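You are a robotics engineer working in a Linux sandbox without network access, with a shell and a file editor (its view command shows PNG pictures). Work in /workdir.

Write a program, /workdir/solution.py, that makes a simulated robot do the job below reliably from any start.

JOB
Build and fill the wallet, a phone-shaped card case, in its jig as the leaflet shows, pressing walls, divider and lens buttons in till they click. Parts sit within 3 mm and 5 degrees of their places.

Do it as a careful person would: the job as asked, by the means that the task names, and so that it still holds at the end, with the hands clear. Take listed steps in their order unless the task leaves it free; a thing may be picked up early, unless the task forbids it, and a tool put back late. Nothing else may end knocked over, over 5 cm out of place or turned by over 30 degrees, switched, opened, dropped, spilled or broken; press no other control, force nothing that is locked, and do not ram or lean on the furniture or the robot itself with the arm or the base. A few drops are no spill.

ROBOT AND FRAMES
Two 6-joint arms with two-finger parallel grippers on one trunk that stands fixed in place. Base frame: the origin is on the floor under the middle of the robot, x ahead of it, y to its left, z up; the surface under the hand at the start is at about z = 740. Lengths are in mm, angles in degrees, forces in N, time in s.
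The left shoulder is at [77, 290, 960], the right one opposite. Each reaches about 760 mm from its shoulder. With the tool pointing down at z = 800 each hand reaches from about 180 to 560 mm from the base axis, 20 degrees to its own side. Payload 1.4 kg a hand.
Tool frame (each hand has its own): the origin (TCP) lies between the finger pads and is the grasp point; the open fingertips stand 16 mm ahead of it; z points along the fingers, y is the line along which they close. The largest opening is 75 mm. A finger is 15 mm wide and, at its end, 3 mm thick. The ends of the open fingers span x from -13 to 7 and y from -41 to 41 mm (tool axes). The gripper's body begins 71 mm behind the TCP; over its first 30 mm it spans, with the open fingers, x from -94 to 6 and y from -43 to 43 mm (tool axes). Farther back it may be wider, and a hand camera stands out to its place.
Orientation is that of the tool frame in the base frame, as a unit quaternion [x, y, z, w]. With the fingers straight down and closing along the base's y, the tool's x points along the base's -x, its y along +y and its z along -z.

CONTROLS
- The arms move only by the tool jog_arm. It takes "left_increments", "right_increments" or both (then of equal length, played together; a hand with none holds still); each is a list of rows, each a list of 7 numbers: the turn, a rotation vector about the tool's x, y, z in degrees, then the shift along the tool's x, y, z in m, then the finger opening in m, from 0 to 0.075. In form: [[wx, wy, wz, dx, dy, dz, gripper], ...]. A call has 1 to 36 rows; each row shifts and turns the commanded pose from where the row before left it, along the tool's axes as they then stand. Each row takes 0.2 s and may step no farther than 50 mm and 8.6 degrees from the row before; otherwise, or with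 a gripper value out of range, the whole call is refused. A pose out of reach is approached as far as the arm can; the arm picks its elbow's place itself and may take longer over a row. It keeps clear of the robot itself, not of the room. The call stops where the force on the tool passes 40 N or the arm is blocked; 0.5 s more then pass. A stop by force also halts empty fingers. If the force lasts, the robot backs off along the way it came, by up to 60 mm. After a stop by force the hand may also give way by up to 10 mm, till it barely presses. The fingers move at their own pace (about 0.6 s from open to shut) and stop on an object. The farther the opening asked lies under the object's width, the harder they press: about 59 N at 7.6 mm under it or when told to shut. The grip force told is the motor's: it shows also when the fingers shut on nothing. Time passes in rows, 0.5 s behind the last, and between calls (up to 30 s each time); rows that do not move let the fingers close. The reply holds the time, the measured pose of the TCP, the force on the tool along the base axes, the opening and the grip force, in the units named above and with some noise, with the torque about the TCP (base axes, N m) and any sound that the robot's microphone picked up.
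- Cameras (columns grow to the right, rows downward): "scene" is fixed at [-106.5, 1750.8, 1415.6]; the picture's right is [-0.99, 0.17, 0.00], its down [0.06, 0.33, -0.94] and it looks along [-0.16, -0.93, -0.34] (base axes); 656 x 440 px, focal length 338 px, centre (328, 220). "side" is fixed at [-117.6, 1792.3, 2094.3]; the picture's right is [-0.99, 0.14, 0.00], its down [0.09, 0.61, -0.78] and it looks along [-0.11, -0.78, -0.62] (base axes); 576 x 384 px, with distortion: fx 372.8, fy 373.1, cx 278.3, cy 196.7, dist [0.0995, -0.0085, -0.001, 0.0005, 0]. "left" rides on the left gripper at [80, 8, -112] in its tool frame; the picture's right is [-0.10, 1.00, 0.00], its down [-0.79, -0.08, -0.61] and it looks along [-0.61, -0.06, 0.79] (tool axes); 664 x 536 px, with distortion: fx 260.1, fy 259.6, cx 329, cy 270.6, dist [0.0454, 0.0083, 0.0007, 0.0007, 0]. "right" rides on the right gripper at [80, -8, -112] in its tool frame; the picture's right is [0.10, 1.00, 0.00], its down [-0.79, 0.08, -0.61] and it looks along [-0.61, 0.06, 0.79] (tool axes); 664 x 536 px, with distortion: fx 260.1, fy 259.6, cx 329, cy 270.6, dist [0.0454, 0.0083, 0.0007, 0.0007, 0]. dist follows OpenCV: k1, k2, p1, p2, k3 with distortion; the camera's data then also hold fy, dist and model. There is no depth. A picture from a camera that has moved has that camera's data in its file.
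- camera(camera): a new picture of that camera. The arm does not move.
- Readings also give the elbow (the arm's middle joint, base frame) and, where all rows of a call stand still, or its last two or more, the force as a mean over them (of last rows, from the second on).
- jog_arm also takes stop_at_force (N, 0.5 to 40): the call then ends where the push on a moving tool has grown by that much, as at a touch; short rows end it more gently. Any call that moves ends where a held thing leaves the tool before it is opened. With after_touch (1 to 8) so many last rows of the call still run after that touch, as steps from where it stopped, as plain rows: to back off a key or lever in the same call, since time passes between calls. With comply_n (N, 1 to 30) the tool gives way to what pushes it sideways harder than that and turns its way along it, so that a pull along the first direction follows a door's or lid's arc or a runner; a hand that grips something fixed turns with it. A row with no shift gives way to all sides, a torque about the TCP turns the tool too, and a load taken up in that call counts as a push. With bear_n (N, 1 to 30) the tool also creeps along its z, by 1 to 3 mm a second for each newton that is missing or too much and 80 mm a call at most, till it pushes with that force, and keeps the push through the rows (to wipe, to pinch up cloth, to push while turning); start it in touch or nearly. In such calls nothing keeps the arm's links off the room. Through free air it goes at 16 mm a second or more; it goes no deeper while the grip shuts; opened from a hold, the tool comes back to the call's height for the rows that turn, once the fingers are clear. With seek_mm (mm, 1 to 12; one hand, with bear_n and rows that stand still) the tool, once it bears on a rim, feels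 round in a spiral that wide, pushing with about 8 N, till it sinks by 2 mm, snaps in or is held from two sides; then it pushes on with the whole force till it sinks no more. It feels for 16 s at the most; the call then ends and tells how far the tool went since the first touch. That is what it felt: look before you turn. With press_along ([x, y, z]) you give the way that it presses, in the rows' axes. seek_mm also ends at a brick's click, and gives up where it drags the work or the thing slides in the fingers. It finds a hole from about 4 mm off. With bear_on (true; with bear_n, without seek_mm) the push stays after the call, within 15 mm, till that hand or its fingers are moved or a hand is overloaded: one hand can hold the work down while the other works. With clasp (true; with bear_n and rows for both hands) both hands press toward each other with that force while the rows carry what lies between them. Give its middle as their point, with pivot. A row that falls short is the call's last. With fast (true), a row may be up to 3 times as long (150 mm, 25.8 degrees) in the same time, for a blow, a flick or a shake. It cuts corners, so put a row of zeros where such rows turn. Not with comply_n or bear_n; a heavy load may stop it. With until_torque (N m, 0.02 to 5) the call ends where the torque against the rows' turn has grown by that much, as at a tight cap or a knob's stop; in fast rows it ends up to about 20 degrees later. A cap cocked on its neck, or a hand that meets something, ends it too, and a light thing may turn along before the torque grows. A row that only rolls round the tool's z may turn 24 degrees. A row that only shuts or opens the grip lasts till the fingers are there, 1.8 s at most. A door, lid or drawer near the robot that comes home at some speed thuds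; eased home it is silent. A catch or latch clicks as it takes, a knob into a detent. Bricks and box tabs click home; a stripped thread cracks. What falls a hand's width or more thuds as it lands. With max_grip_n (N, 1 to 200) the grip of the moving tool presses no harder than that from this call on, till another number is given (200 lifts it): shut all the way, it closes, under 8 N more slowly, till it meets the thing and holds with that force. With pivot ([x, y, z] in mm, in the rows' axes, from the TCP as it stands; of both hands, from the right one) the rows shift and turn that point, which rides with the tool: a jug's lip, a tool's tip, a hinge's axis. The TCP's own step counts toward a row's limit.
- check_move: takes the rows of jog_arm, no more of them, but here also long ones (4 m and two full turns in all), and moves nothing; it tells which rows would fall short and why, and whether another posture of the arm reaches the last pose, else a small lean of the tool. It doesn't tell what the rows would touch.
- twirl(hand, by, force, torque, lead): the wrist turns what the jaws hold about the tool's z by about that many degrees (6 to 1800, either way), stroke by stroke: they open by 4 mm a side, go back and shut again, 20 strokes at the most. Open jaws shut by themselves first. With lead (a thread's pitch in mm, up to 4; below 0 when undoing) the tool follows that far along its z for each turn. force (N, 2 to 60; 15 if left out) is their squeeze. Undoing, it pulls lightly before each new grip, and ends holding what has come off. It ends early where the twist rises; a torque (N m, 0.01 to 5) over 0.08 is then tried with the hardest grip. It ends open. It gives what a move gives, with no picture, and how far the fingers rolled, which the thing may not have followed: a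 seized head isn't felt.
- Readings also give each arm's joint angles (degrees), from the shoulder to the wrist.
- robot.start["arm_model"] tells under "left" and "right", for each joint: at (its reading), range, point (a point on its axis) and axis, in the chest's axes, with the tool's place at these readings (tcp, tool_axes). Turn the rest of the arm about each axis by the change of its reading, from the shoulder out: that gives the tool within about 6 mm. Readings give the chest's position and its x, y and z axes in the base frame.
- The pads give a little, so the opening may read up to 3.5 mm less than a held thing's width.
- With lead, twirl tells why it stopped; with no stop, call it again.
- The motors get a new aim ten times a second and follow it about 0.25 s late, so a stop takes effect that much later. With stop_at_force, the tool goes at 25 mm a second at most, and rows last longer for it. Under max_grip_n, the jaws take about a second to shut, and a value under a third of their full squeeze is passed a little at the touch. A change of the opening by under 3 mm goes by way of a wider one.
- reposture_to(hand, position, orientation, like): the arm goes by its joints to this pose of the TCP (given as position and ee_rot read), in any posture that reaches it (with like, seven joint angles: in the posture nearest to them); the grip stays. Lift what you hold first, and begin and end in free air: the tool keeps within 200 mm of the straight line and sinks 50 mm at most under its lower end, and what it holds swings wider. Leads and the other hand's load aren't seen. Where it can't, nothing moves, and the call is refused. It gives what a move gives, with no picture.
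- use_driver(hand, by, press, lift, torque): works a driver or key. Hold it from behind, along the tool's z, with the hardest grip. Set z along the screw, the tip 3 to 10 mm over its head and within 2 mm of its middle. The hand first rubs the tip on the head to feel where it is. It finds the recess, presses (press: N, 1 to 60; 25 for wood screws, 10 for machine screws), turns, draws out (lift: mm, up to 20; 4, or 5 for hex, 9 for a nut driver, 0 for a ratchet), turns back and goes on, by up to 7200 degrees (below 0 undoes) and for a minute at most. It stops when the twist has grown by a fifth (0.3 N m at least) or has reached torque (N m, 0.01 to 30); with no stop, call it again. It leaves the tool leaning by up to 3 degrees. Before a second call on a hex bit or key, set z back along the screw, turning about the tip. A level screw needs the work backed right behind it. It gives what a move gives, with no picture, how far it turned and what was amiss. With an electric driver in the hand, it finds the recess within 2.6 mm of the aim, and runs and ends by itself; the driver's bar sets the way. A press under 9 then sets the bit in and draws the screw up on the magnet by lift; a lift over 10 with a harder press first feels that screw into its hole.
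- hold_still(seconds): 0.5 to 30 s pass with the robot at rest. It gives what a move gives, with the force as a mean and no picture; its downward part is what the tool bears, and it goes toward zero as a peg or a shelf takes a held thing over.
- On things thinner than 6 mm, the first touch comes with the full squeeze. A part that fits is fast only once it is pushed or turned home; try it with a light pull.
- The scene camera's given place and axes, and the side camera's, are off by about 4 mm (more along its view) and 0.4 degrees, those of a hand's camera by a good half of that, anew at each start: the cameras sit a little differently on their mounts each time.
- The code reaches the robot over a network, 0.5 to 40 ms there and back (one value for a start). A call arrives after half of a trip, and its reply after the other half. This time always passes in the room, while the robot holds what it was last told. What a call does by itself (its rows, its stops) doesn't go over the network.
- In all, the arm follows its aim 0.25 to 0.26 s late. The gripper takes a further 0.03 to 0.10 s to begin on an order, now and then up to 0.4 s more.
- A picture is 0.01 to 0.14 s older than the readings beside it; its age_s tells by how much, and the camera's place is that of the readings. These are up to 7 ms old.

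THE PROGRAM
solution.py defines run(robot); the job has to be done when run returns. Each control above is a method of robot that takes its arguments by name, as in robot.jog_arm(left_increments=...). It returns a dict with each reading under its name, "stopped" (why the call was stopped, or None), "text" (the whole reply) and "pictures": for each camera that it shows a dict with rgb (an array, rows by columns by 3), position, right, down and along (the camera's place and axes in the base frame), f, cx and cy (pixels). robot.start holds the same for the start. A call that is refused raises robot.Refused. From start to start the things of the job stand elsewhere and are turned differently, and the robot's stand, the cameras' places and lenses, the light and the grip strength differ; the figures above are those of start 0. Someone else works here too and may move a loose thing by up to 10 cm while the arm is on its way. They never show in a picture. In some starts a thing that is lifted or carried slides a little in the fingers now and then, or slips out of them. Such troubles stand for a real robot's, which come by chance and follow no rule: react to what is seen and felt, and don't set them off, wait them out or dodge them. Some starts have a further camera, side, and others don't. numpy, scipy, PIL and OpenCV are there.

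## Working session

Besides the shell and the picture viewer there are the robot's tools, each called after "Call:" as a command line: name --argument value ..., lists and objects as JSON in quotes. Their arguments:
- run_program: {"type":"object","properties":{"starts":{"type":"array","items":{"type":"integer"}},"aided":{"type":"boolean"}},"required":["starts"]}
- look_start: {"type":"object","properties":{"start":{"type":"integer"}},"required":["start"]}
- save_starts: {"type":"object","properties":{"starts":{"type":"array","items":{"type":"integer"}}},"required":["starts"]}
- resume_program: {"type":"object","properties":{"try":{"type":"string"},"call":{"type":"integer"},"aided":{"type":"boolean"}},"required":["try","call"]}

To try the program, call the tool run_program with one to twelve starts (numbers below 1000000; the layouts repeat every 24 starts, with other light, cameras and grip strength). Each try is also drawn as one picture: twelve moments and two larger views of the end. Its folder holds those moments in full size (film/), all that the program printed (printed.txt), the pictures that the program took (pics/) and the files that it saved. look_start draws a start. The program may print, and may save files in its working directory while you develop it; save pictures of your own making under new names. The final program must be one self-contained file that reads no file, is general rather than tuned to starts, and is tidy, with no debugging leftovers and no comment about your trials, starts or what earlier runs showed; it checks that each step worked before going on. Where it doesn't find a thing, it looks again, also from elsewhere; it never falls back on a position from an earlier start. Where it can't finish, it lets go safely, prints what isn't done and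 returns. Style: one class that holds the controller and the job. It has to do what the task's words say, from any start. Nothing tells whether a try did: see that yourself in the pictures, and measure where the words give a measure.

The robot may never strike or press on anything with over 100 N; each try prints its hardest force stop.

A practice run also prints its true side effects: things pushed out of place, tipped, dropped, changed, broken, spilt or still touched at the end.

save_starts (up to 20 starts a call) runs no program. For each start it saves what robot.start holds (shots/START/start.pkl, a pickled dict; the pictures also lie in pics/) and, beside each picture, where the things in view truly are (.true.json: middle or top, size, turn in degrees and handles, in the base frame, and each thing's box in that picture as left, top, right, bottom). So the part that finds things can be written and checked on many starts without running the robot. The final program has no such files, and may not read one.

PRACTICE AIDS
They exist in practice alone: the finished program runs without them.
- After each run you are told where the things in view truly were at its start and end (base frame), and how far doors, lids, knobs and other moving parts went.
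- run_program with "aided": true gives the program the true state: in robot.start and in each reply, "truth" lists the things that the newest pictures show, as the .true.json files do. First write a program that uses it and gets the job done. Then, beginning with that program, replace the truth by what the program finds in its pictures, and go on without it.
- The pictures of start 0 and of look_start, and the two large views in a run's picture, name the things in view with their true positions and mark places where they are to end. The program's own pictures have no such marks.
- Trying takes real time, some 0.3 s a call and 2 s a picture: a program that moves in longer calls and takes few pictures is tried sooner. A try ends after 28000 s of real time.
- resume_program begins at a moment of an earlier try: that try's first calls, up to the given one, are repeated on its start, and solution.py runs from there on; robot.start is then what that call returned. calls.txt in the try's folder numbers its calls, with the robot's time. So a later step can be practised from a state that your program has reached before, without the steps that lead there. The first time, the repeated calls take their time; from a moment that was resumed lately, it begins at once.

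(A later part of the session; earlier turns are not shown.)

```bash
cd /workdir && cat src/e_ctrl.py
```

```text
# ---------------------------------------------------------------- the controller

class WalletBuilder:
    """Two arms, what is known about them and the parts, and the job."""

    def __init__(self, robot):
        self.robot, self.clicks = robot, 0
        self.arms = [Record(name=name, side=side, own=slice(first, first + len(ARM_DOUBT)), q=None, pull=np.zeros(6),
                            lag=np.zeros(6), opening=75., held=None, aim_known=False)
                     for name, side, first in (('left', 1, 3), ('right', -1, 3 + len(ARM_DOUBT)))]
        self.errors = np.r_[450, 0, -90, np.zeros(2 * len(ARM_DOUBT))]
        self.doubt = np.diag(np.r_[300, 300, 90, ARM_DOUBT, ARM_DOUBT] ** 2)
        self.note(robot.start)
        for arm in self.arms:
            arm.aim, read = arm.q, make_view(robot.start['pictures'][arm.name]).read
            arm.mount = arm.given_mount = inv(arm_frames(arm.side, arm.q)[-1]) @ read
        self.board = Record(shape=board_shape(), pose=np.eye(4))
        self.back = Record(name='back', shape=back_shape(), pose=np.eye(4), seat=np.eye(4), done=True)
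        self.parts, self.scenery, self.overview = make_parts(self.back), [], []

    # ------------------------------------------------------------ where the hands are

    def listen(self, reply):
        self.clicks += any(line.startswith('heard') and ('snap' in line or 'click' in line)
                           for line in reply.get('text', '').splitlines())
        return reply

    def note(self, reply):
        """Takes over a reply's readings."""
        self.reply = self.listen(reply)
        for arm in self.arms:
            self.note_joints(arm, read_joints(arm.side, reply[arm.name + '_joint angles'], reply[arm.name + '_position']))
            arm.gap, arm.force = reply[arm.name + '_finger_gap'], np.array(reply[arm.name + '_force'], float)
        self.carry()

    def note_joints(self, arm, q):
        """The farther an arm has moved, the less is left of what was learnt about it on the spot."""
        if arm.q is not None:
            moved = np.maximum(np.abs(q - arm.q) - .1, 0)
            kept, k = np.exp(-(moved + moved.mean()) / 60), np.arange(len(self.errors))[arm.own][PLAY]
            self.errors[k] *= kept
            self.doubt[k] *= kept[:, None]
            self.doubt[:, k] *= kept
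            self.doubt[k, k] += ARM_DOUBT[PLAY] ** 2 * (1 - kept ** 2)
        arm.q = q

    def carry(self):
        for arm in self.arms:
            if arm.held:
                arm.held.pose = self.tool(arm) @ arm.hold

    def other(self, arm):
        return self.arms[arm is self.arms[0]]

    def board_pose(self, errors=None):
        x, y, angle = (self.errors if errors is None else errors)[:3]
        return frame((x, y, 0), rot((0, 0, angle)))

    def tool(self, arm, q=None, errors=None):
        """Where the tool truly is at the joint readings q."""
        q, errors = arm.q if q is None else q, self.errors if errors is None else errors
        own = errors[arm.own]
        return inv(self.board_pose(errors)) @ shift(*own[-3:]) @ arm_frames(arm.side, q + joint_error(own, q, arm.pull))[-1]

    def joints(self, arm, pose):
        """The joint readings at which the tool truly has this pose."""
        own = self.errors[arm.own]
        true = arm_joints(arm.side, shift(*-own[-3:]) @ self.board_pose() @ pose)
        return true - joint_error(own, true - joint_error(own, true, arm.pull), arm.pull)

    def jacobian(self, arm, point):
        return np.kron(np.eye(2), self.board_pose()[:3, :3].T) @ arm_jacobian(arm.side, arm.q, point)

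    # ------------------------------------------------------------ looking

    def things(self, but=None):
        return [self.board, self.back] + [part for part in self.parts if part.pose is not None and part is not but]

    def picture(self, arm):
        view = make_view(self.listen(self.robot.camera(camera=arm.name))['pictures'][arm.name])
        view.pose = self.tool(arm) @ arm.mount
        for hand in self.arms:
            hide_hand(view, inv(self.tool(hand)) @ view.pose, hand.gap, hand is arm)
        return view

    def look(self, arm):
        view = self.picture(arm)
        self.locate(arm, view)
        return view

    def sensitivity(self, arm):
        """How the camera's pose changes with each of the errors."""
        camera, H = self.tool(arm) @ arm.mount, np.zeros((6, len(self.errors)))
        for k in (0, 1, 2, *np.arange(len(self.errors))[arm.own]):
            H[:, k] = offset(self.tool(arm, errors=self.errors + .01 * np.eye(len(self.errors))[k]) @ arm.mount, camera) / .01
        return H

    def marks(self):
        return [self.board, self.back] + [part for part in self.parts if part.landmark]

    def locate(self, arm, view, start=None):
        """Finds from the board's edges where the camera was, and learns from that how the joints err."""
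        guess, H = self.tool(arm) @ arm.mount, self.sensitivity(arm)
        upset = np.zeros(len(self.errors))
        upset[:3], upset[np.arange(len(self.errors))[arm.own][PLAY]] = (4, 4, 1), .5
        best = None
        for doubt in (self.doubt, self.doubt + np.diag(upset ** 2)):
            spread = H @ doubt @ H.T + np.diag([.2 ** 2] * 3 + [.05 ** 2] * 3)
            found = search_camera(view, guess if start is None else start, guess, spread, self.marks(), self.things())
            if best is None or found.trust > best[0].trust + .1:
                best = found, doubt, spread
            if best[0].trust > .6:
                break
        found, doubt, spread = best
        view.pose, view.trust = guess, found.trust
        if found.trust > .4:
            gain = doubt @ H.T @ np.linalg.inv(spread)
            self.doubt = doubt - gain @ (spread - np.linalg.inv(found.weight)) @ gain.T
            for _ in range(3):
                self.errors = self.errors + gain @ offset(found.pose, self.tool(arm) @ arm.mount)
            view.pose = found.pose
            self.carry()

    def search_table(self, arm, view):
        """Locates a view by searching the whole table for the board."""
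        guess, spread, best = view.pose, np.diag((12., 12, 12, 3, 3, 2)) ** 2, Record(trust=0.)
        for moved in search_board(view, self.things()):
            start = inv(moved) @ guess
            best = max(best, search_camera(view, start, start, spread, self.marks(), self.things()), key=lambda v: v.trust)
            if best.trust > .6:
                break
        if best.trust > .5:
            H, d = self.sensitivity(arm), offset(best.pose, guess)
            if d @ np.linalg.solve(H @ self.doubt @ H.T + np.eye(6), d) > 30 or self.doubt[0, 0] > 1e4:
                board = self.board_pose() @ guess @ inv(best.pose)
                self.errors[:3] = *board[:2, 3], heading(board)
                self.doubt[:3], self.doubt[:, :3] = 0, 0
                self.doubt[:3, :3] = np.diag((25., 25, 4)) ** 2
            self.locate(arm, view, best.pose)
        return view.trust > .5

    def find_board(self, arm):
        """Looks for the board from high above, from one place after another."""
        arm.opening = arm.opening if arm.held else 10.
        self.rest(self.other(arm))
        for x, y, angle in ((400, 90, 0), (350, 200, -25), (420, 0, 0), (300, 120, 0), (400, 300, 20)):
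            self.travel(arm, inv(self.board_pose()) @ shift(x, y * arm.side, 985) @ turn(z=angle * arm.side) @ DOWN)
            if self.search_table(arm, self.picture(arm)):
                return True
        return False

    def calibrate(self, arm):
        """Finds the fingertips in the hand's camera, against the white back."""
        arm.opening = 60.
        self.rest(self.other(arm))
        self.travel(arm, shift(-12, -10, 805) @ turn(z=90) @ turn(y=-15) @ DOWN)
        shots = [(self.look(arm), arm.gap)]
        self.set_opening(arm, 10)
        shots.append((self.picture(arm), arm.gap))
        arm.mount, share = fit_mount(arm.given_mount, shots)
        self.locate(arm, shots[1][0])
        return share

    def inspect(self, point, distance, arms=None, sights=((0, 0, 1),), unlike=()):
        """Looks at a point from about this far and from one of the directions sights, but unlike the views given."""
        options = []
        for arm, angle, tilt, aside in itertools.product(arms or self.arms, range(-30, 211, 30), range(-15, 61, 15), (-.5, 0, .5)):
            spot = apply(arm.mount, distance * unit(np.array((aside, -.42, 1))))
            pose = shift(*point) @ turn(z=angle) @ turn(y=-tilt) @ DOWN @ shift(*-spot)
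            sight = unit((pose @ arm.mount)[:3, 3] - point)
            cost = 12 * (1 - (np.array(sights) @ sight).max()) + abs(aside) + np.abs(self.joints(arm, pose) - arm.q).max() / 100
            cost += sum(6 * max(0, 1 - norm(sight - unit(view.pose[:3, 3] - point)) / .6) for view in unlike)
            options.append((cost + self.strain(arm, pose), arm, pose))
        for cost, arm, pose in sorted(options, key=lambda option: option[0]):
            points, other = apply(pose, self.body(arm, 10)), self.other(arm)
            if cost == np.inf or points[:, 2].min() < 782 or self.room(points, self.scenery) < 15:
                continue
            if other.held and min(self.arms_apart(arm, q) for q in self.route(arm, pose)[::-2]) < 30:
                continue
            if not other.held:
                self.rest(other)
            arm.opening = 10.
            self.travel(arm, pose)
            return self.look(arm)
        return self.inspect(point, distance * 1.2, arms, sights, unlike) if distance < 450 else None

    def refit(self, part, views, belief, reaches=REACHES):
        """Fits a part to the views about its known pose."""
        return fit_shape(part.shape, part.pose, views, self.things(part), reaches, belief)

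    def follow(self, host, views):
        """Refits a part that bears others. It has some play, and takes them along."""
        fit = self.refit(host, views, stiffness(host.pose, (.6, .6, .02), (1e-3, 1e-3, .3)), (2.5, 1.8, 1.3, 1.2))
        if fit.share > .4:
            moved = fit.pose @ inv(host.pose)
            for thing in [host] + [p for p in self.parts if p.done and (p.host is host or host is self.back)]:
                thing.pose = moved @ thing.pose

    # ------------------------------------------------------------ moving

    def jog(self, arm, aims, **options):
        """Sends the arm's aim through these joint angles, a row or more for each. False where it was stopped."""
        rows, last = [], arm_frames(arm.side, arm.aim)[-1]
        for aim in aims:
            arm.aim = np.clip(aim, *JOINT_RANGE.T)
            pose = arm_frames(arm.side, arm.aim)[-1]
            step, last = inv(last) @ pose, pose
            spin, n = rotvec(step), int(max(norm(step[:3, 3]) / 45, norm(rotvec(step)) / 8)) + 1
            rows += [[*spin / n, *step[:3, 3] @ rot(spin * i / n) / n / 1000, arm.opening / 1000] for i in range(n)]
        for first in range(0, len(rows), 36):
            self.note(self.robot.jog_arm(**{arm.name + '_increments': np.array(rows[first:first + 36]).tolist()}, **options))
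            if self.reply['stopped'] or 'short by' in self.reply['text']:
                arm.aim, arm.pull, arm.aim_known = arm.q, np.zeros(6), False
                return False
        return True

    def drive(self, arm, path):
        """Moves through joint readings in free air, leading each joint by the friction that holds it back."""
        q, aims = arm.q, [arm.aim]
        for goal in path:
            moves = np.abs(goal - q) > .1
            q, arm.pull = np.where(moves, goal, q), np.where(moves, np.sign(goal - q), arm.pull)
            aims.append(np.where(moves, q + arm.pull * FRICTION + arm.lag, aims[-1]))
        return self.jog(arm, aims[1:] + aims[-1:])

    def line(self, arm, start, end, step):
        """Joint readings along a straight line, step mm apart."""
        d = offset(end, start)
        n = int(max(norm(d[:3]), 5 * norm(d[3:])) / step) + 1
        return [self.joints(arm, nudge(start, d * (i + 1) / n)) for i in range(n)]

    def glide(self, arm, pose, step=8.):
        return self.drive(arm, self.line(arm, self.tool(arm), pose, step))

    def route(self, arm, pose):
        """Joint readings for the way to a pose: up, over everything, and down."""
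        start, goal, points = self.tool(arm), self.joints(arm, pose), self.body(arm)
        n = int(max(np.abs(goal - arm.q).max() / 7.5, norm(pose[:3, 3] - start[:3, 3]) / 40)) + 1
        over = [self.tool(arm, arm.q + (goal - arm.q) * i / n) for i in range(n + 1)]
        over = [shift(z=max(0, SAFE_Z - apply(T, points)[:, 2].min())) @ T for T in over]
        path = [self.joints(arm, T) for T in over]
        for i, T in enumerate(over[1:-1], 1):
            while meets_trunk(arm.side, path[i]) and T[2, 3] < 900:
                T = shift(z=15) @ T
                path[i] = self.joints(arm, T)
        return self.line(arm, start, over[0], 15) + path + path[-1:] + self.line(arm, over[-1], pose, 15)

    def travel(self, arm, pose):
        if not arm.aim_known:
            self.fix_aim(arm)
        return self.drive(arm, self.route(arm, pose))

    def fix_aim(self, arm):
        """Steps are told from the last aim, which a stop leaves unknown; a move to a given pose sets it again."""
        low = apply(self.tool(arm), self.body(arm))[:, 2].min()
        if low < SAFE_Z:
            self.glide(arm, shift(z=SAFE_Z - low) @ self.tool(arm))
        pose = arm_frames(arm.side, arm.q)[-1]
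        try:
            aim, arm.aim_known = arm.q, True
            self.note(self.robot.reposture_to(hand=arm.name, position=pose[:3, 3].tolist(),
                                              orientation=Rotation.from_matrix(pose[:3, :3]).as_quat().tolist(),
                                              like=list(self.reply[arm.name + '_joint angles'])))
            arm.aim = aim
        except self.robot.Refused:
            arm.aim_known = False

    def rest(self, arm):
        pose = inv(self.board_pose()) @ shift(250, 340 * arm.side, 960) @ DOWN
        if not near(self.tool(arm), pose, 40, 20):
            self.travel(arm, pose)

    def rock(self, arm, pose, point):
        """Goes exactly to a pose nearby. The joints stick and slip, so they are rocked to rest, in the way that
        moves this point of the tool least."""
        signs = np.array(list(itertools.product((-1, 1), repeat=6)))
        sway = signs * (.3 * FRICTION + .25) @ self.jacobian(arm, point).T * (1, 1, 2, 1, 1, 1)
        swing, arm.pull = signs[norm(sway).argmin()] * (FRICTION + .25), np.zeros(6)
        goal = self.joints(arm, pose)
        rocking = [swing * size * (-1) ** (i // 2) for i, size in enumerate(np.linspace(1.4, .5, 8))]
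        if self.jog(arm, [goal + arm.lag + d for d in rocking + [0]]):
            arm.lag = np.clip(arm.lag + .3 * np.clip(goal - arm.q, -.6, .6), -1.5, 1.5)

    def converge(self, arm, miss, pose, point, tries):
        """Rocks toward pose() till a picture confirms that miss() is under 1; it asks a little less with each try."""
        for attempt in range(tries):
            if miss() < 1 + attempt / tries / 2:
                self.look(arm)
                if miss() < 1 + attempt / tries / 2:
                    return True
            self.rock(arm, pose(), point)
        self.look(arm)
        return miss() < 2

    def settle(self, arm, pose, within, tries=24):
        """Brings the fingertips to a pose, within so many mm along the board's axes and degrees about them."""
        return self.converge(arm, lambda: np.abs(offset(self.tool(arm) @ TIP, pose @ TIP) / within).max(),
                             lambda: pose, TIP[:3, 3], tries)

    def set_opening(self, arm, opening, **options):
        arm.opening = float(np.clip(opening, 0, 75))
        return self.jog(arm, [arm.aim], **options)

    def push(self, arm, newtons, point):
        """What to add to the aim for a point of the tool to press straight down with this force."""
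        return -np.degrees(self.jacobian(arm, point)[2]) * newtons / 1000 / SPRING

    # ------------------------------------------------------------ keeping clear

    def body(self, arm, gap=None):
        """Points on the hand and on what it holds, in the tool's frame."""
        points = hand_points(arm.gap if gap is None else gap)
        return points if arm.held is None else np.vstack([points, apply(arm.hold, arm.held.shape.points[::6])])

    def room(self, points, things):
        """How far these points stay from the table and from these things."""
        return min([points[:, 2].min() - TABLE_Z, 15.]
                   + [clearance(thing.shape, apply(inv(thing.pose), points)).min() for thing in things])

    def arms_apart(self, arm, q):
        """How far an arm at the joint readings q stays from the other one."""
        other, to_board = self.other(arm), inv(self.board_pose())
        hands = apply(self.tool(arm, q), hand_points(10)), apply(self.tool(other), self.body(other))
        links = apply(to_board, arm_spine(arm.side, q)), apply(to_board, arm_spine(other.side, other.q))
        return min(apart(*hands), apart(hands[0], links[1]) - 45, apart(links[0], hands[1]) - 45, apart(*links) - 90)

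    def strain(self, arm, pose):
        """How unwelcome a tool pose is to the arm; infinite where it can't get there or 25 mm above."""
        low = self.joints(arm, pose)
        if joint_room(low) < 2.5:
            return np.inf
        room = min(joint_room(low), joint_room(self.joints(arm, shift(z=25) @ pose)))
        return np.inf if room < 2.5 or meets_trunk(arm.side, low) else 30 / room
```

```bash
cd /workdir && cat src/b_parts.py src/d_grasp.py src/d_arm.py
```

```text
# ---------------------------------------------------------------- the kit

TABLE, GREY, DARK, WHITE = (48, 47, 53), (80, 80, 88), (57, 58, 62), (200, 202, 205)
TABLE_Z, BOARD_Z, BACK_Z, STAND_Z = 740., 749., 753.4, 756.
TABLE_EDGE = -222.
WALL, WALL_HEIGHT, TAB, TAB_HEIGHT, POCKET = 4.4, 7.8, 2.4, 2.4, 1.3
OUTLINE = box(0, 0, 162.2, 76.2, 11)


def board_shape():
    corner = np.array([(89.6, 46.6), (59, 46.6), (59, 38.3), (81.3, 38.3), (81.3, 16), (89.6, 16)])
    racks = [[box(-205.2, y, 115.2, 10.5), box(-237.2, y, 20.5, 3.1), box(-173.2, y, 20.5, 3.1)] for y in (92, 52)]
    racks += [[box(-205.2, 12, 69.1, 10.5), box(-205.2, 12, 22.5, 3.1)],
              [box(-245.3, -68, 30.6, 79)], [box(-175.2, -68, 30.6, 79)]]
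    return make_shape(([box(0, 0, 619.4, 248.4)], TABLE_Z, BOARD_Z, GREY),
                      *[([corner * sides], BOARD_Z, 752.5, DARK) for sides in itertools.product((-1, 1), repeat=2)],
                      *[(rings, BOARD_Z, 754, DARK) for rings in racks],
                      *[([box(150.1, y, 18.1, 18.1), box(150.1, y, 12, 12)], BOARD_Z, 754, (125, 125, 130))
                        for y in (-30, -85)])


def back_shape():
    slots = [box(x, y, 20.5, 3.1) for x in (-32, 32) for y in (-34.3, 34.3)]
    slots += [box(-77.3, 0, 3.1, 32.4), box(77.3, 15, 3.1, 12.4), box(77.3, -15, 3.1, 12.4), box(31, 0, 3.1, 22.5)]
    return make_shape(([OUTLINE, *slots, notched(54, 0, 36.7, 58.7, 7.2)], 750.8, BACK_Z, WHITE),
                      ([box(54, 0, 40, 62)], 750.7, 750.8, (166, 167, 175)),
                      ([OUTLINE], BOARD_Z, 750.7, (128, 129, 137)))


def insert_shape():
    outline = notched(0, 0, 36.1, 58.1, 7.2)
    pin = np.array([(-14.7, -25.3), (.7, -25.3), (.7, -21.25), (14.5, -21.25), (14.5, -17.95), (.7, -17.95),
                    (.7, -13.9), (-14.7, -13.9)])
    return make_shape(([outline, box(-1.5, 17, 26.4, 16.4), box(-1.5, -2.05, 26.4, 16.4), pin], 4.7, 6, (206, 202, 184)),
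                      ([box(0, -1, 32, 53)], 4.6, 4.7, (168, 162, 146)), ([outline], 0, 4.6, (206, 202, 184)))


def sim_shape(colour):
    return make_shape(([notched(0, 0, 25, 15, 3, -1)], 0, .8, colour), ([box(-4.1, 0, 10, 9.2, 1, 1)], .8, .85, (170, 135, 55)))


def pin_shape():
    return make_shape(([box(0, 0, 14, 10, 2.5, 3)], 0, 2.4, (195, 122, 75)), ([box(13, 0, 12, 1.2)], .6, 1.7, (180, 180, 185)))


def card_shape(colour):
    stripes = [box(x, 0, 5.3, 53.6) @ np.array([(1, 0), (.353, 1)]) for x in (-24, 24)]
    return make_shape(([box(0, 0, 85.6, 54, 3, 3)], 0, .8, colour), (stripes, .8, .85, WHITE))


def cover_shape():
    holes = [disc(56, y, 5.8) for y in (-12, 12)]
    return make_shape(([OUTLINE], 0, 4, (72, 92, 142)), ([box(56, 0, 26, 54, 7, 1), *holes], 4, 10, (188, 191, 199)),
                      (holes, 4, 4.05, (56, 64, 94)))


def strip_shape(length, height, tabs):
    return make_shape(([box(0, 0, length, WALL)], 0, height, WHITE),
                      ([box(x, 0, size, TAB) for x, size in tabs], -TAB_HEIGHT, 0, WHITE))


def end_wall_shape(colour, tabs, shelf=0):
    """Along x like a strip, with its arms toward +y."""
    w, r, t = 36.55, 9.2, WALL
    ring = np.vstack([(w, 22.3), (w - t, 22.3), arc(w - r, r - t / 2, r - t, 0, -90, 3),
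                      arc(r - w, r - t / 2, r - t, -90, -180, 3), (t - w, 22.3), (-w, 22.3),
                      arc(r - w, r - t / 2, r, 180, 270, 3), arc(w - r, r - t / 2, r, 270, 360, 3)])
    layers = [([ring], 0, WALL_HEIGHT, colour), ([box(x, 0, size, TAB) for x, size in tabs], -TAB_HEIGHT, 0, colour)]
    if shelf:
        layers.append(([box(0, (shelf + t / 2) / 2, 2 * (w - t), shelf - t / 2)], 0, 5.7, colour))
    return make_shape(*layers)


def lens_shape():
    return make_shape(([disc(0, 0, 5.7)], 7, 7.05, (42, 58, 105)), ([disc(0, 0, 8.45)], 0, 7, (60, 59, 63)),
                      ([disc(0, 0, 5.3)], -4, 0, WHITE))


def leaflet_shape():
    return make_shape(([box(0, 150, 480, 320)], -20, 8, WHITE), pitch=20)


def make_parts(back):
    """The parts in the leaflet's order, each with its seat, its stand on the board, and the part that the seat is on."""
    def part(name, kind, shape, seat, stand=None, host=back):
        pose = None if stand is None else shift(*stand[:2], STAND_Z) @ turn(z=stand[2])
        return Record(name=name, kind=kind, shape=shape, seat=seat, host=host, pose=pose, on_stand=bool(stand),
                      landmark=bool(stand), examined=False, last_place=None, not_at=[], done=False)

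    long_wall, lens = strip_shape(109, WALL_HEIGHT, ((-32, 19.8), (32, 19.8))), lens_shape()
    insert = part('insert', 'insert', insert_shape(), shift(53.8, 0, 750.8), (0, 84, 90))
    cover = part('cover', 'cover', cover_shape(), shift(0, 0, BACK_Z + WALL_HEIGHT), (203, 80, 0))
    return [insert,
            part('red sim', 'sim', sim_shape((170, 82, 70)), insert.seat @ shift(-1.5, 17, 4.7), (-55, -88, 0), insert),
            part('green sim', 'sim', sim_shape((78, 135, 92)), insert.seat @ shift(-1.5, -2.05, 4.7), (0, -88, 0), insert),
            part('eject pin', 'pin', pin_shape(), insert.seat @ shift(-7, -19.6, 4.7), (51.4, -88, 0), insert),
            part('divider', 'strip', strip_shape(63, 6, ((0, 21.8),)), shift(31, 0, BACK_Z) @ turn(z=90)),
            part('far long wall', 'strip', long_wall, shift(0, 34.3, BACK_Z)),
            part('near long wall', 'strip', long_wall, shift(0, -34.3, BACK_Z)),
            part('grey end wall', 'end', end_wall_shape((128, 129, 137), ((0, 31.7),), 14.3),
                 shift(-77.3, 0, BACK_Z) @ turn(z=-90)),
            part('white end wall', 'end', end_wall_shape(WHITE, ((-15, 11.7), (15, 11.7))),
                 shift(77.3, 0, BACK_Z) @ turn(z=90)),
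            part('yellow card', 'card', card_shape((208, 180, 80)), shift(-17, 0, BACK_Z), (250, -92, 0)),
            part('purple card', 'card', card_shape((112, 78, 148)), shift(-17, 0, BACK_Z + .8), (250, -12, 0)),
            cover,
            part('far lens', 'lens', lens, cover.seat @ shift(56, 12, 10), host=cover),
            part('near lens', 'lens', lens, cover.seat @ shift(56, -12, 10), host=cover)]


# ---------------------------------------------------------------- grasps

SAFE_Z = 795.
SEARCH = ((0, 0), (0, 0), (0, -1), (0, 0), (1.2, 0), (-1.2, 0), (0, 1), (2, 0), (-2, 0), (0, 0), (1, -1.5), (-1, 1.5))

# For each kind of part: the grip in N; how high over its seat it first meets the rim; the push that takes it in;
# how well it is lined up (mm along and across, degrees); and how well it must sit in the end (mm, degrees).
HANDLING = {kind: Record(grip=grip, lead=lead, push=push, aim=np.array(aim), fit=fit,
                         clicks=kind in ('strip', 'end', 'lens'), flat=kind in ('pin', 'sim', 'card'))
            for kind, grip, lead, push, aim, fit in (
                ('insert', 30, 2.6, 2.5, (.7, .7, .7), (1.6, 2.5)), ('pin', 18, POCKET, 1, (.7, .7, 2), (1.4, 4)),
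                ('sim', 18, POCKET, 1, (.7, .7, 1.5), (1.4, 3)), ('strip', 50, 2.4, 3, (.8, .7, .5), (2.2, 3.5)),
                ('end', 50, 2.4, 3, (.8, .7, .8), (2.2, 3.5)), ('card', 20, 9, 0, (1.3, 1.3, 1), (2.2, 3.5)),
                ('cover', 50, 0, 1.5, (.9, .9, .6), (1.8, 2)), ('lens', 35, 4, 3, (.7, .7, 10), (2.2, 4.5)))}


def spins(part):
    """The turns that leave a part as it was."""
    return [turn(z=angle) for angle in range(0, 360, {'strip': 180, 'lens': 15}.get(part.kind, 360))]


def pinches(part):
    """Where the fingertips may hold a part, as (grip, width, cost). The grip is a frame at the fingers' ends, with
    y along their closing and z back toward the hand."""
    depths = ((-1.3, 0), (.1, 6))
    if part.kind == 'insert':
        found = [(shift(0, y, 2.3) @ turn(z=90), 36.1, abs(y) / 8) for y in (-16, -8, 0, 8)] + [(shift(-2, 0, 2.3), 58.1, .5)]
    elif part.kind == 'pin':
        found = [(shift(z=z / 2), 10, cost) for z, cost in depths]
    elif part.kind == 'sim':
        found = [(shift(z=z) @ turn(z=angle), width, cost + angle / 20) for z, cost in depths for angle, width in ((0, 15), (90, 25))]
    elif part.kind == 'card':
        found = [(shift(x, 0, z), 54, cost + abs(x) / 8) for z, cost in depths for x in (-15, 0, 15)]
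    elif part.kind == 'cover':
        found = [(shift(56, 0, 5) @ turn(z=90), 26, 0), (shift(56, 0, 5), 54, 1)]
    elif part.kind == 'lens':
        found = [(shift(z=2), 16.9, 0)]
    else:
        half, inner = part.shape.hi[0], 14.3 if 'grey' in part.name else WALL / 2
        found = [(shift(x, (inner - WALL / 2) / 2, z), inner + WALL / 2, (x / 14) ** 2 + z / 2)
                 for x in np.arange(-40, 41, 8) if abs(x) < half - 12 for z in (2.2, part.shape.hi[2] / 2 + .1)]
        if part.kind == 'strip':
            top = part.shape.hi[2]
            found += [(shift(x, 0, top / 2) @ turn(x=90) @ shift(z=.7 - WALL / 2), top, abs(x) / 30)
                      for x in ((-48, -14, 14, 48) if half > 50 else (-24, -18, 18, 24))]
    both_ways = part.kind not in ('strip', 'lens')
    return [(grip @ turn(z=flip), width, cost) for grip, width, cost in found
            for flip in (0, 180) if not flip or both_ways or abs(grip[2, 2]) < .5]


def leaning(tilt):
    """The tool's pose in a grip; tilt leans the hand toward its camera. The fingers' lowest corner is level with the grip."""
    x, sin, cos = (PAD - 3) * np.tanh(tilt / 12), np.sin(np.radians(tilt)), np.cos(np.radians(tilt))
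    return shift(z=3 * cos + PAD * abs(sin) - x * sin) @ turn(y=-tilt) @ DOWN @ shift(-x, 0, 3 - FINGER_END)


def grasps(part):
    """All ways to hold a part; hold is its pose in the tool's frame."""
    tilts = np.arange(-90, 91, 7.5) if part.kind == 'lens' else np.arange(-37.5, 46, 7.5)
    return [Record(grip=grip, hand=leaning(tilt), hold=inv(grip @ leaning(tilt)), width=width, cost=cost)
            for grip, width, cost in pinches(part) for tilt in tilts]


def twists(part):
    """How far the fingers may be askew on a loose part, which then turns to fit them, and the cost of that."""
    turns = [(0, 0)]
    if part.kind in ('strip', 'end') and not part.done:
        turns += [(-12, 0), (12, 0), (-24, 0), (24, 0), (0, -15), (0, 15), (-15, -15), (-15, 15), (15, -15), (15, 15)]
    return [(turn(x=roll) @ turn(z=yaw), (roll / 10) ** 2 + (yaw / 6) ** 2) for roll, yaw in turns]


def awkward(pose):
    """How unwelcome a tool pose's lean is."""
    tilt, roll = np.degrees(np.arcsin(np.clip((-pose[2, 0], pose[2, 1]), -1, 1)))
    return np.inf if pose[2, 2] > -.55 else (tilt / 20) ** 2 + (roll / 15) ** 2


def middle(part):
    return apply(part.pose, (part.shape.lo + part.shape.hi) / 2)


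def seat_of(part):
    """Where a part belongs, given where the part that bears it truly sits."""
    return part.host.pose @ inv(part.host.seat) @ part.seat if part.host.done else part.seat


def misplaced(part, goal):
    """The nudge, in the goal's axes, from there to the part; a turn that leaves it as it was doesn't count."""
    d = min((offset(inv(goal) @ part.pose @ spin, np.eye(4)) for spin in spins(part)), key=lambda d: abs(d[5]))
    return d * (1, 1, 1, 1, 1, part.kind != 'lens')


def heights(points, things):
    """The height of the topmost surface at these places."""
    above = np.array((0, 0, 1e6))
    rays = unit(np.c_[points[:, :2], np.full(len(points), BOARD_Z)] - above)
    depth = np.full(len(rays), 1e7)
    for thing in things:
        cast(thing.shape, apply(inv(thing.pose), above), rays @ thing.pose[:3, :3], depth)
    return np.maximum(above[2] + depth * rays[:, 2], TABLE_Z)


def resting(shape, pose, things, freedom=(.5, .5)):
    """The pose let down on the things below it; it may tip about its level x and y by freedom radians."""
    centre = (shape.lo + shape.hi) / 2
    for _ in range(2):
        points, mid = apply(pose, shape.points), apply(pose, centre)
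        axes = rot((0, 0, np.degrees(np.arctan2(pose[1, 0], pose[0, 0]))))
        x, y, _ = ((points - mid) @ axes).T
        best = linprog((1, 0, 0), -np.c_[np.ones(len(x)), y, -x], points[:, 2] - heights(points, things),
                       bounds=[(None, None)] + [(-f / 2, f / 2) for f in freedom]).x
        pose = nudge(pose @ shift(*centre), np.r_[0, 0, best[0], axes @ np.degrees((*best[1:], 0))]) @ shift(*-centre)
    return pose


def apart(a, b):
    """The least distance between two sets of points."""
    return cdist(a, b).min()


# ---------------------------------------------------------------- an arm

DOWN, TIP = turn(y=180), shift(2, 0, 12.5)
PAD, FINGER_END = 7.2, 16.5                          # half a fingertip's width, and its end along the tool's z
JOINT_RANGE = np.array([(-100, 100), (-88, 118), (-88, 85), (-178, -2), (-88, 88), (-118, 118)], float)
FRICTION = np.array([.2, .75, .3, .15, .25, .22])    # how far a joint trails its aim, in degrees
SCATTER = np.array([.07, .13, .15, .14, .09, .1])    # how surely it stops, in degrees
SPRING = np.radians([80, 80, 80, 10, 10, 10])        # N m for each degree that it is held back

# What may be wrong with an arm's readings, as standard deviations: for each joint its zero, its sag, its
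# backlash and what changes from place to place; and where the shoulder sits.
ARM_DOUBT = np.r_[[1.6] * 6, .5, 1, 1, 1, .7, .4, [.1] * 6, [.25] * 6, [2] * 3]
PLAY = slice(18, 24)


def arm_frames(side, q):
    """The shoulder, the elbow, the wrist's two joints and the tool (base frame); side is 1 on the left, else -1."""
    shoulder = frame((60, 300 * side, 960), rot((0, 0, q[0]))) @ frame((20, 0, 0), rot((0, q[1], 0)))
    elbow = shoulder @ frame((0, 0, 264), rot((0, q[2], 0)))
    pitch = elbow @ frame((245, 0, 60), rot((0, q[3], 0)))
    wrist = pitch @ frame((0, 0, -74), rot((q[4], 0, 0)) @ rot((0, 0, q[5])))
    return shoulder, elbow, pitch, wrist, wrist @ frame((-44, 0, -166.3), DOWN[:3, :3])


def arm_jacobian(side, q, point):
    """How a point of the tool's frame shifts and the tool turns for a degree of each joint (base frame)."""
    shoulder, elbow, pitch, wrist, tool = arm_frames(side, q)
    axes = np.array([(0, 0, 1), shoulder[:3, 1], elbow[:3, 1], pitch[:3, 1], pitch[:3, 0], wrist[:3, 2]])
    pivots = np.array([(60, 300 * side, 960), shoulder[:3, 3], elbow[:3, 3], pitch[:3, 3], wrist[:3, 3], wrist[:3, 3]])
    return np.c_[np.radians(np.cross(axes, apply(tool, point) - pivots)), axes].T


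def read_joints(side, angles, position):
    """The joint readings in this file's signs, refined by the finer reading of the tool's place."""
    q = (np.delete(np.array(angles, float), 2) - (0, 0, 90, 90, 90, 0)) * (-side, 1, 1, 1, side, side)
    J = arm_jacobian(side, q, (0, 0, 0))[:3]
    return q + J.T @ np.linalg.solve(J @ J.T + 3 * np.eye(3), position - arm_frames(side, q)[-1][:3, 3])


def arm_joints(side, T):
    """The joint angles for a tool pose in the base frame; beyond reach the elbow's angle leaves its range."""
    x, y, z = apply(T, (-44, 0, -166.3)) - (60, 300 * side, 960)
    yaw = np.degrees(np.arctan2(y, x))
    M = rot((0, 0, -yaw)) @ T[:3, :3] @ DOWN[:3, :3]
    pitch = np.arctan2(M[0, 2], M[2, 2])
    out, up, forearm = np.hypot(x, y) - 20 + 74 * np.sin(pitch), z + 74 * np.cos(pitch), np.hypot(245, 60)
    reach = (out * out + up * up - 264 ** 2 - forearm ** 2) / (2 * 264 * forearm)
    bend = np.arccos(np.clip(reach, -1, 1))
    shoulder = np.arctan2(out, up) - np.arctan2(forearm * np.sin(bend), 264 + forearm * np.cos(bend))
    elbow = bend - np.arctan2(245, 60) - 10 * max(reach - 1, 0)
    return np.r_[yaw, np.degrees((shoulder, elbow, pitch - shoulder - elbow, -np.arcsin(np.clip(M[1, 2], -1, 1)),
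                                  np.arctan2(M[1, 0], M[1, 1])))]


def joint_room(q):
    """Degrees to the nearest joint limit; the straight elbow counts as one."""
    return min((q - JOINT_RANGE[:, 0]).min(), (JOINT_RANGE[:, 1] - q).min(), (q[2] + 76) / 4)


def joint_error(errors, q, pull):
    """How far the joints truly are from their readings q; pull is the way that each was last drawn."""
    upper, fore, hand, across = np.sin(np.radians((q[1], q[1] + q[2] + 76, -q[1:4].sum(), q[4])))
    load = (q[0] / 60, upper + .7 * fore + .25 * hand - 1.2, fore + .35 * hand - .8, hand, across, q[5] / 90)
    return errors[:6] + errors[6:12] * load + errors[12:18] * pull + errors[PLAY]


# A finger as two hulls in the tool's frame, y counted outward from its pad.
FINGER = (((7, 0, 15), (7, 2.3, 15), (-2, 0, 15), (-12, 0, 5), (6, 7.5, -6), (6, 1, -6), (-20, 0, -4)),
          ((6, 7.5, -6), (5, 27, -40), (5, 28, -50), (5, 27, -62), (5, 4, -62), (-46, 0, -43), (-20, 0, -4), (6, 1, -6)))


def finger_edges(gap):
    """Points on the outline of both fingertips, the way that each edge runs, and which finger it is on."""
    points = [(7 - s, 2.45 + 4.85 * s, 14.8 - 22 * s) for s in np.linspace(.1, .85, 14)] + [(7, y, 14.8) for y in (.6, 1, 1.3)]
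    along = [(-1, 4.85, -22)] * 14 + [(0, 1, 0)] * 3
    side = np.repeat((1, -1), len(points))
    mirror = np.c_[np.ones(len(side)), side, np.ones(len(side))]
    return (np.tile(points, (2, 1)) + (0, gap / 2, 0)) * mirror, unit(np.tile(along, (2, 1)) * mirror) * side[:, None], side


def fit_mount(mount, shots):
    """Corrects a camera's place on its hand from (view, gap) pairs of the fingers before something bright."""
    tip, d = np.array((7., 0, 16)), np.zeros(7)
    belief = np.diag(np.array((3, 3, 3, .3, .3, .3, .4)) ** -2.)
    for reach in (8, 6, 4, 2.5, 1.5, 1.2, 1.2):
        weight, pull, fits = belief.copy(), -belief @ d, []
        for view, gap in shots:
            points, along, side = finger_edges(gap + 2 * d[6])
            points = (points - tip) @ rot(d[3:6]).T + tip + d[:3]
            step = np.full((len(side), 3), 80.)
            miss, strength, moves = match_edges(Record(**{**vars(view), 'pose': mount}), points, along, step, reach)
            J = np.c_[moves, np.radians(np.cross(points - tip, moves)), moves[:, 1] * side]
            w = 2 * np.clip(strength / 25, 0, 1) ** 2 * np.clip(1 - (miss / reach / 1.5) ** 2, 0, 1) ** 2
            weight, pull = weight + J.T @ (J * w[:, None]), pull + J.T @ (w * miss)
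            fits += list((strength > 15) & (np.abs(miss) < .5))
        d += np.linalg.solve(weight, pull)
    return inv(frame(tip + d[:3], rot(d[3:6])) @ frame(-tip)) @ mount, np.mean(fits)


def finger_points():
    heights = np.array((FINGER_END, 14.5, 12, 9, 6, 2, -3, -10, -20, -32, -45, -60))
    backs = np.interp(heights, (-43, -10, 6, FINGER_END), (-46, -25, -12.5, -PAD))
    outers = np.interp(heights, (-40, -6, FINGER_END), (27, 7.5, 3))
    return np.array([(x, y, z) for z, back, outer in zip(heights, backs, outers)
                     for x in np.linspace(back, PAD, 7) for y in (0, outer)])


FINGER_POINTS = finger_points()
BODY_POINTS = np.array([*itertools.product((-94, -60, -25, 8), (-48, -24, 0, 24, 48), (-70, -100)),
                        *itertools.product((-80, -8), (-35, 35), (-135, -190)),
                        *itertools.product((40, 65, 98), (-30, 0, 30), (-96, -135))], float)


def hand_points(gap):
    """Points all over a hand, in the tool's frame."""
    finger = FINGER_POINTS + (0, gap / 2, 0)
    return np.vstack([finger, finger * (1, -1, 1), BODY_POINTS])


def arm_spine(side, q):
    """Points along an arm's links (base frame) that have about 45 mm of arm round them."""
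    shoulder, elbow, pitch, wrist, tool = arm_frames(side, q)
    return np.vstack([np.linspace(shoulder[:3, 3], elbow[:3, 3], 4), apply(elbow, np.linspace((30, 0, 60), (245, 0, 60), 5)),
                      apply(pitch, [(25, 0, -50)]), apply(tool, [(-44, 0, -166), (-44, 0, -115)])])


def meets_trunk(side, q):
    points = apply(arm_frames(side, q)[-1], hand_points(40))
    return ((points[:, 0] < 163) & (points[:, 2] < 853)).any() or q[1] < -30 or -side * q[0] > 80
```

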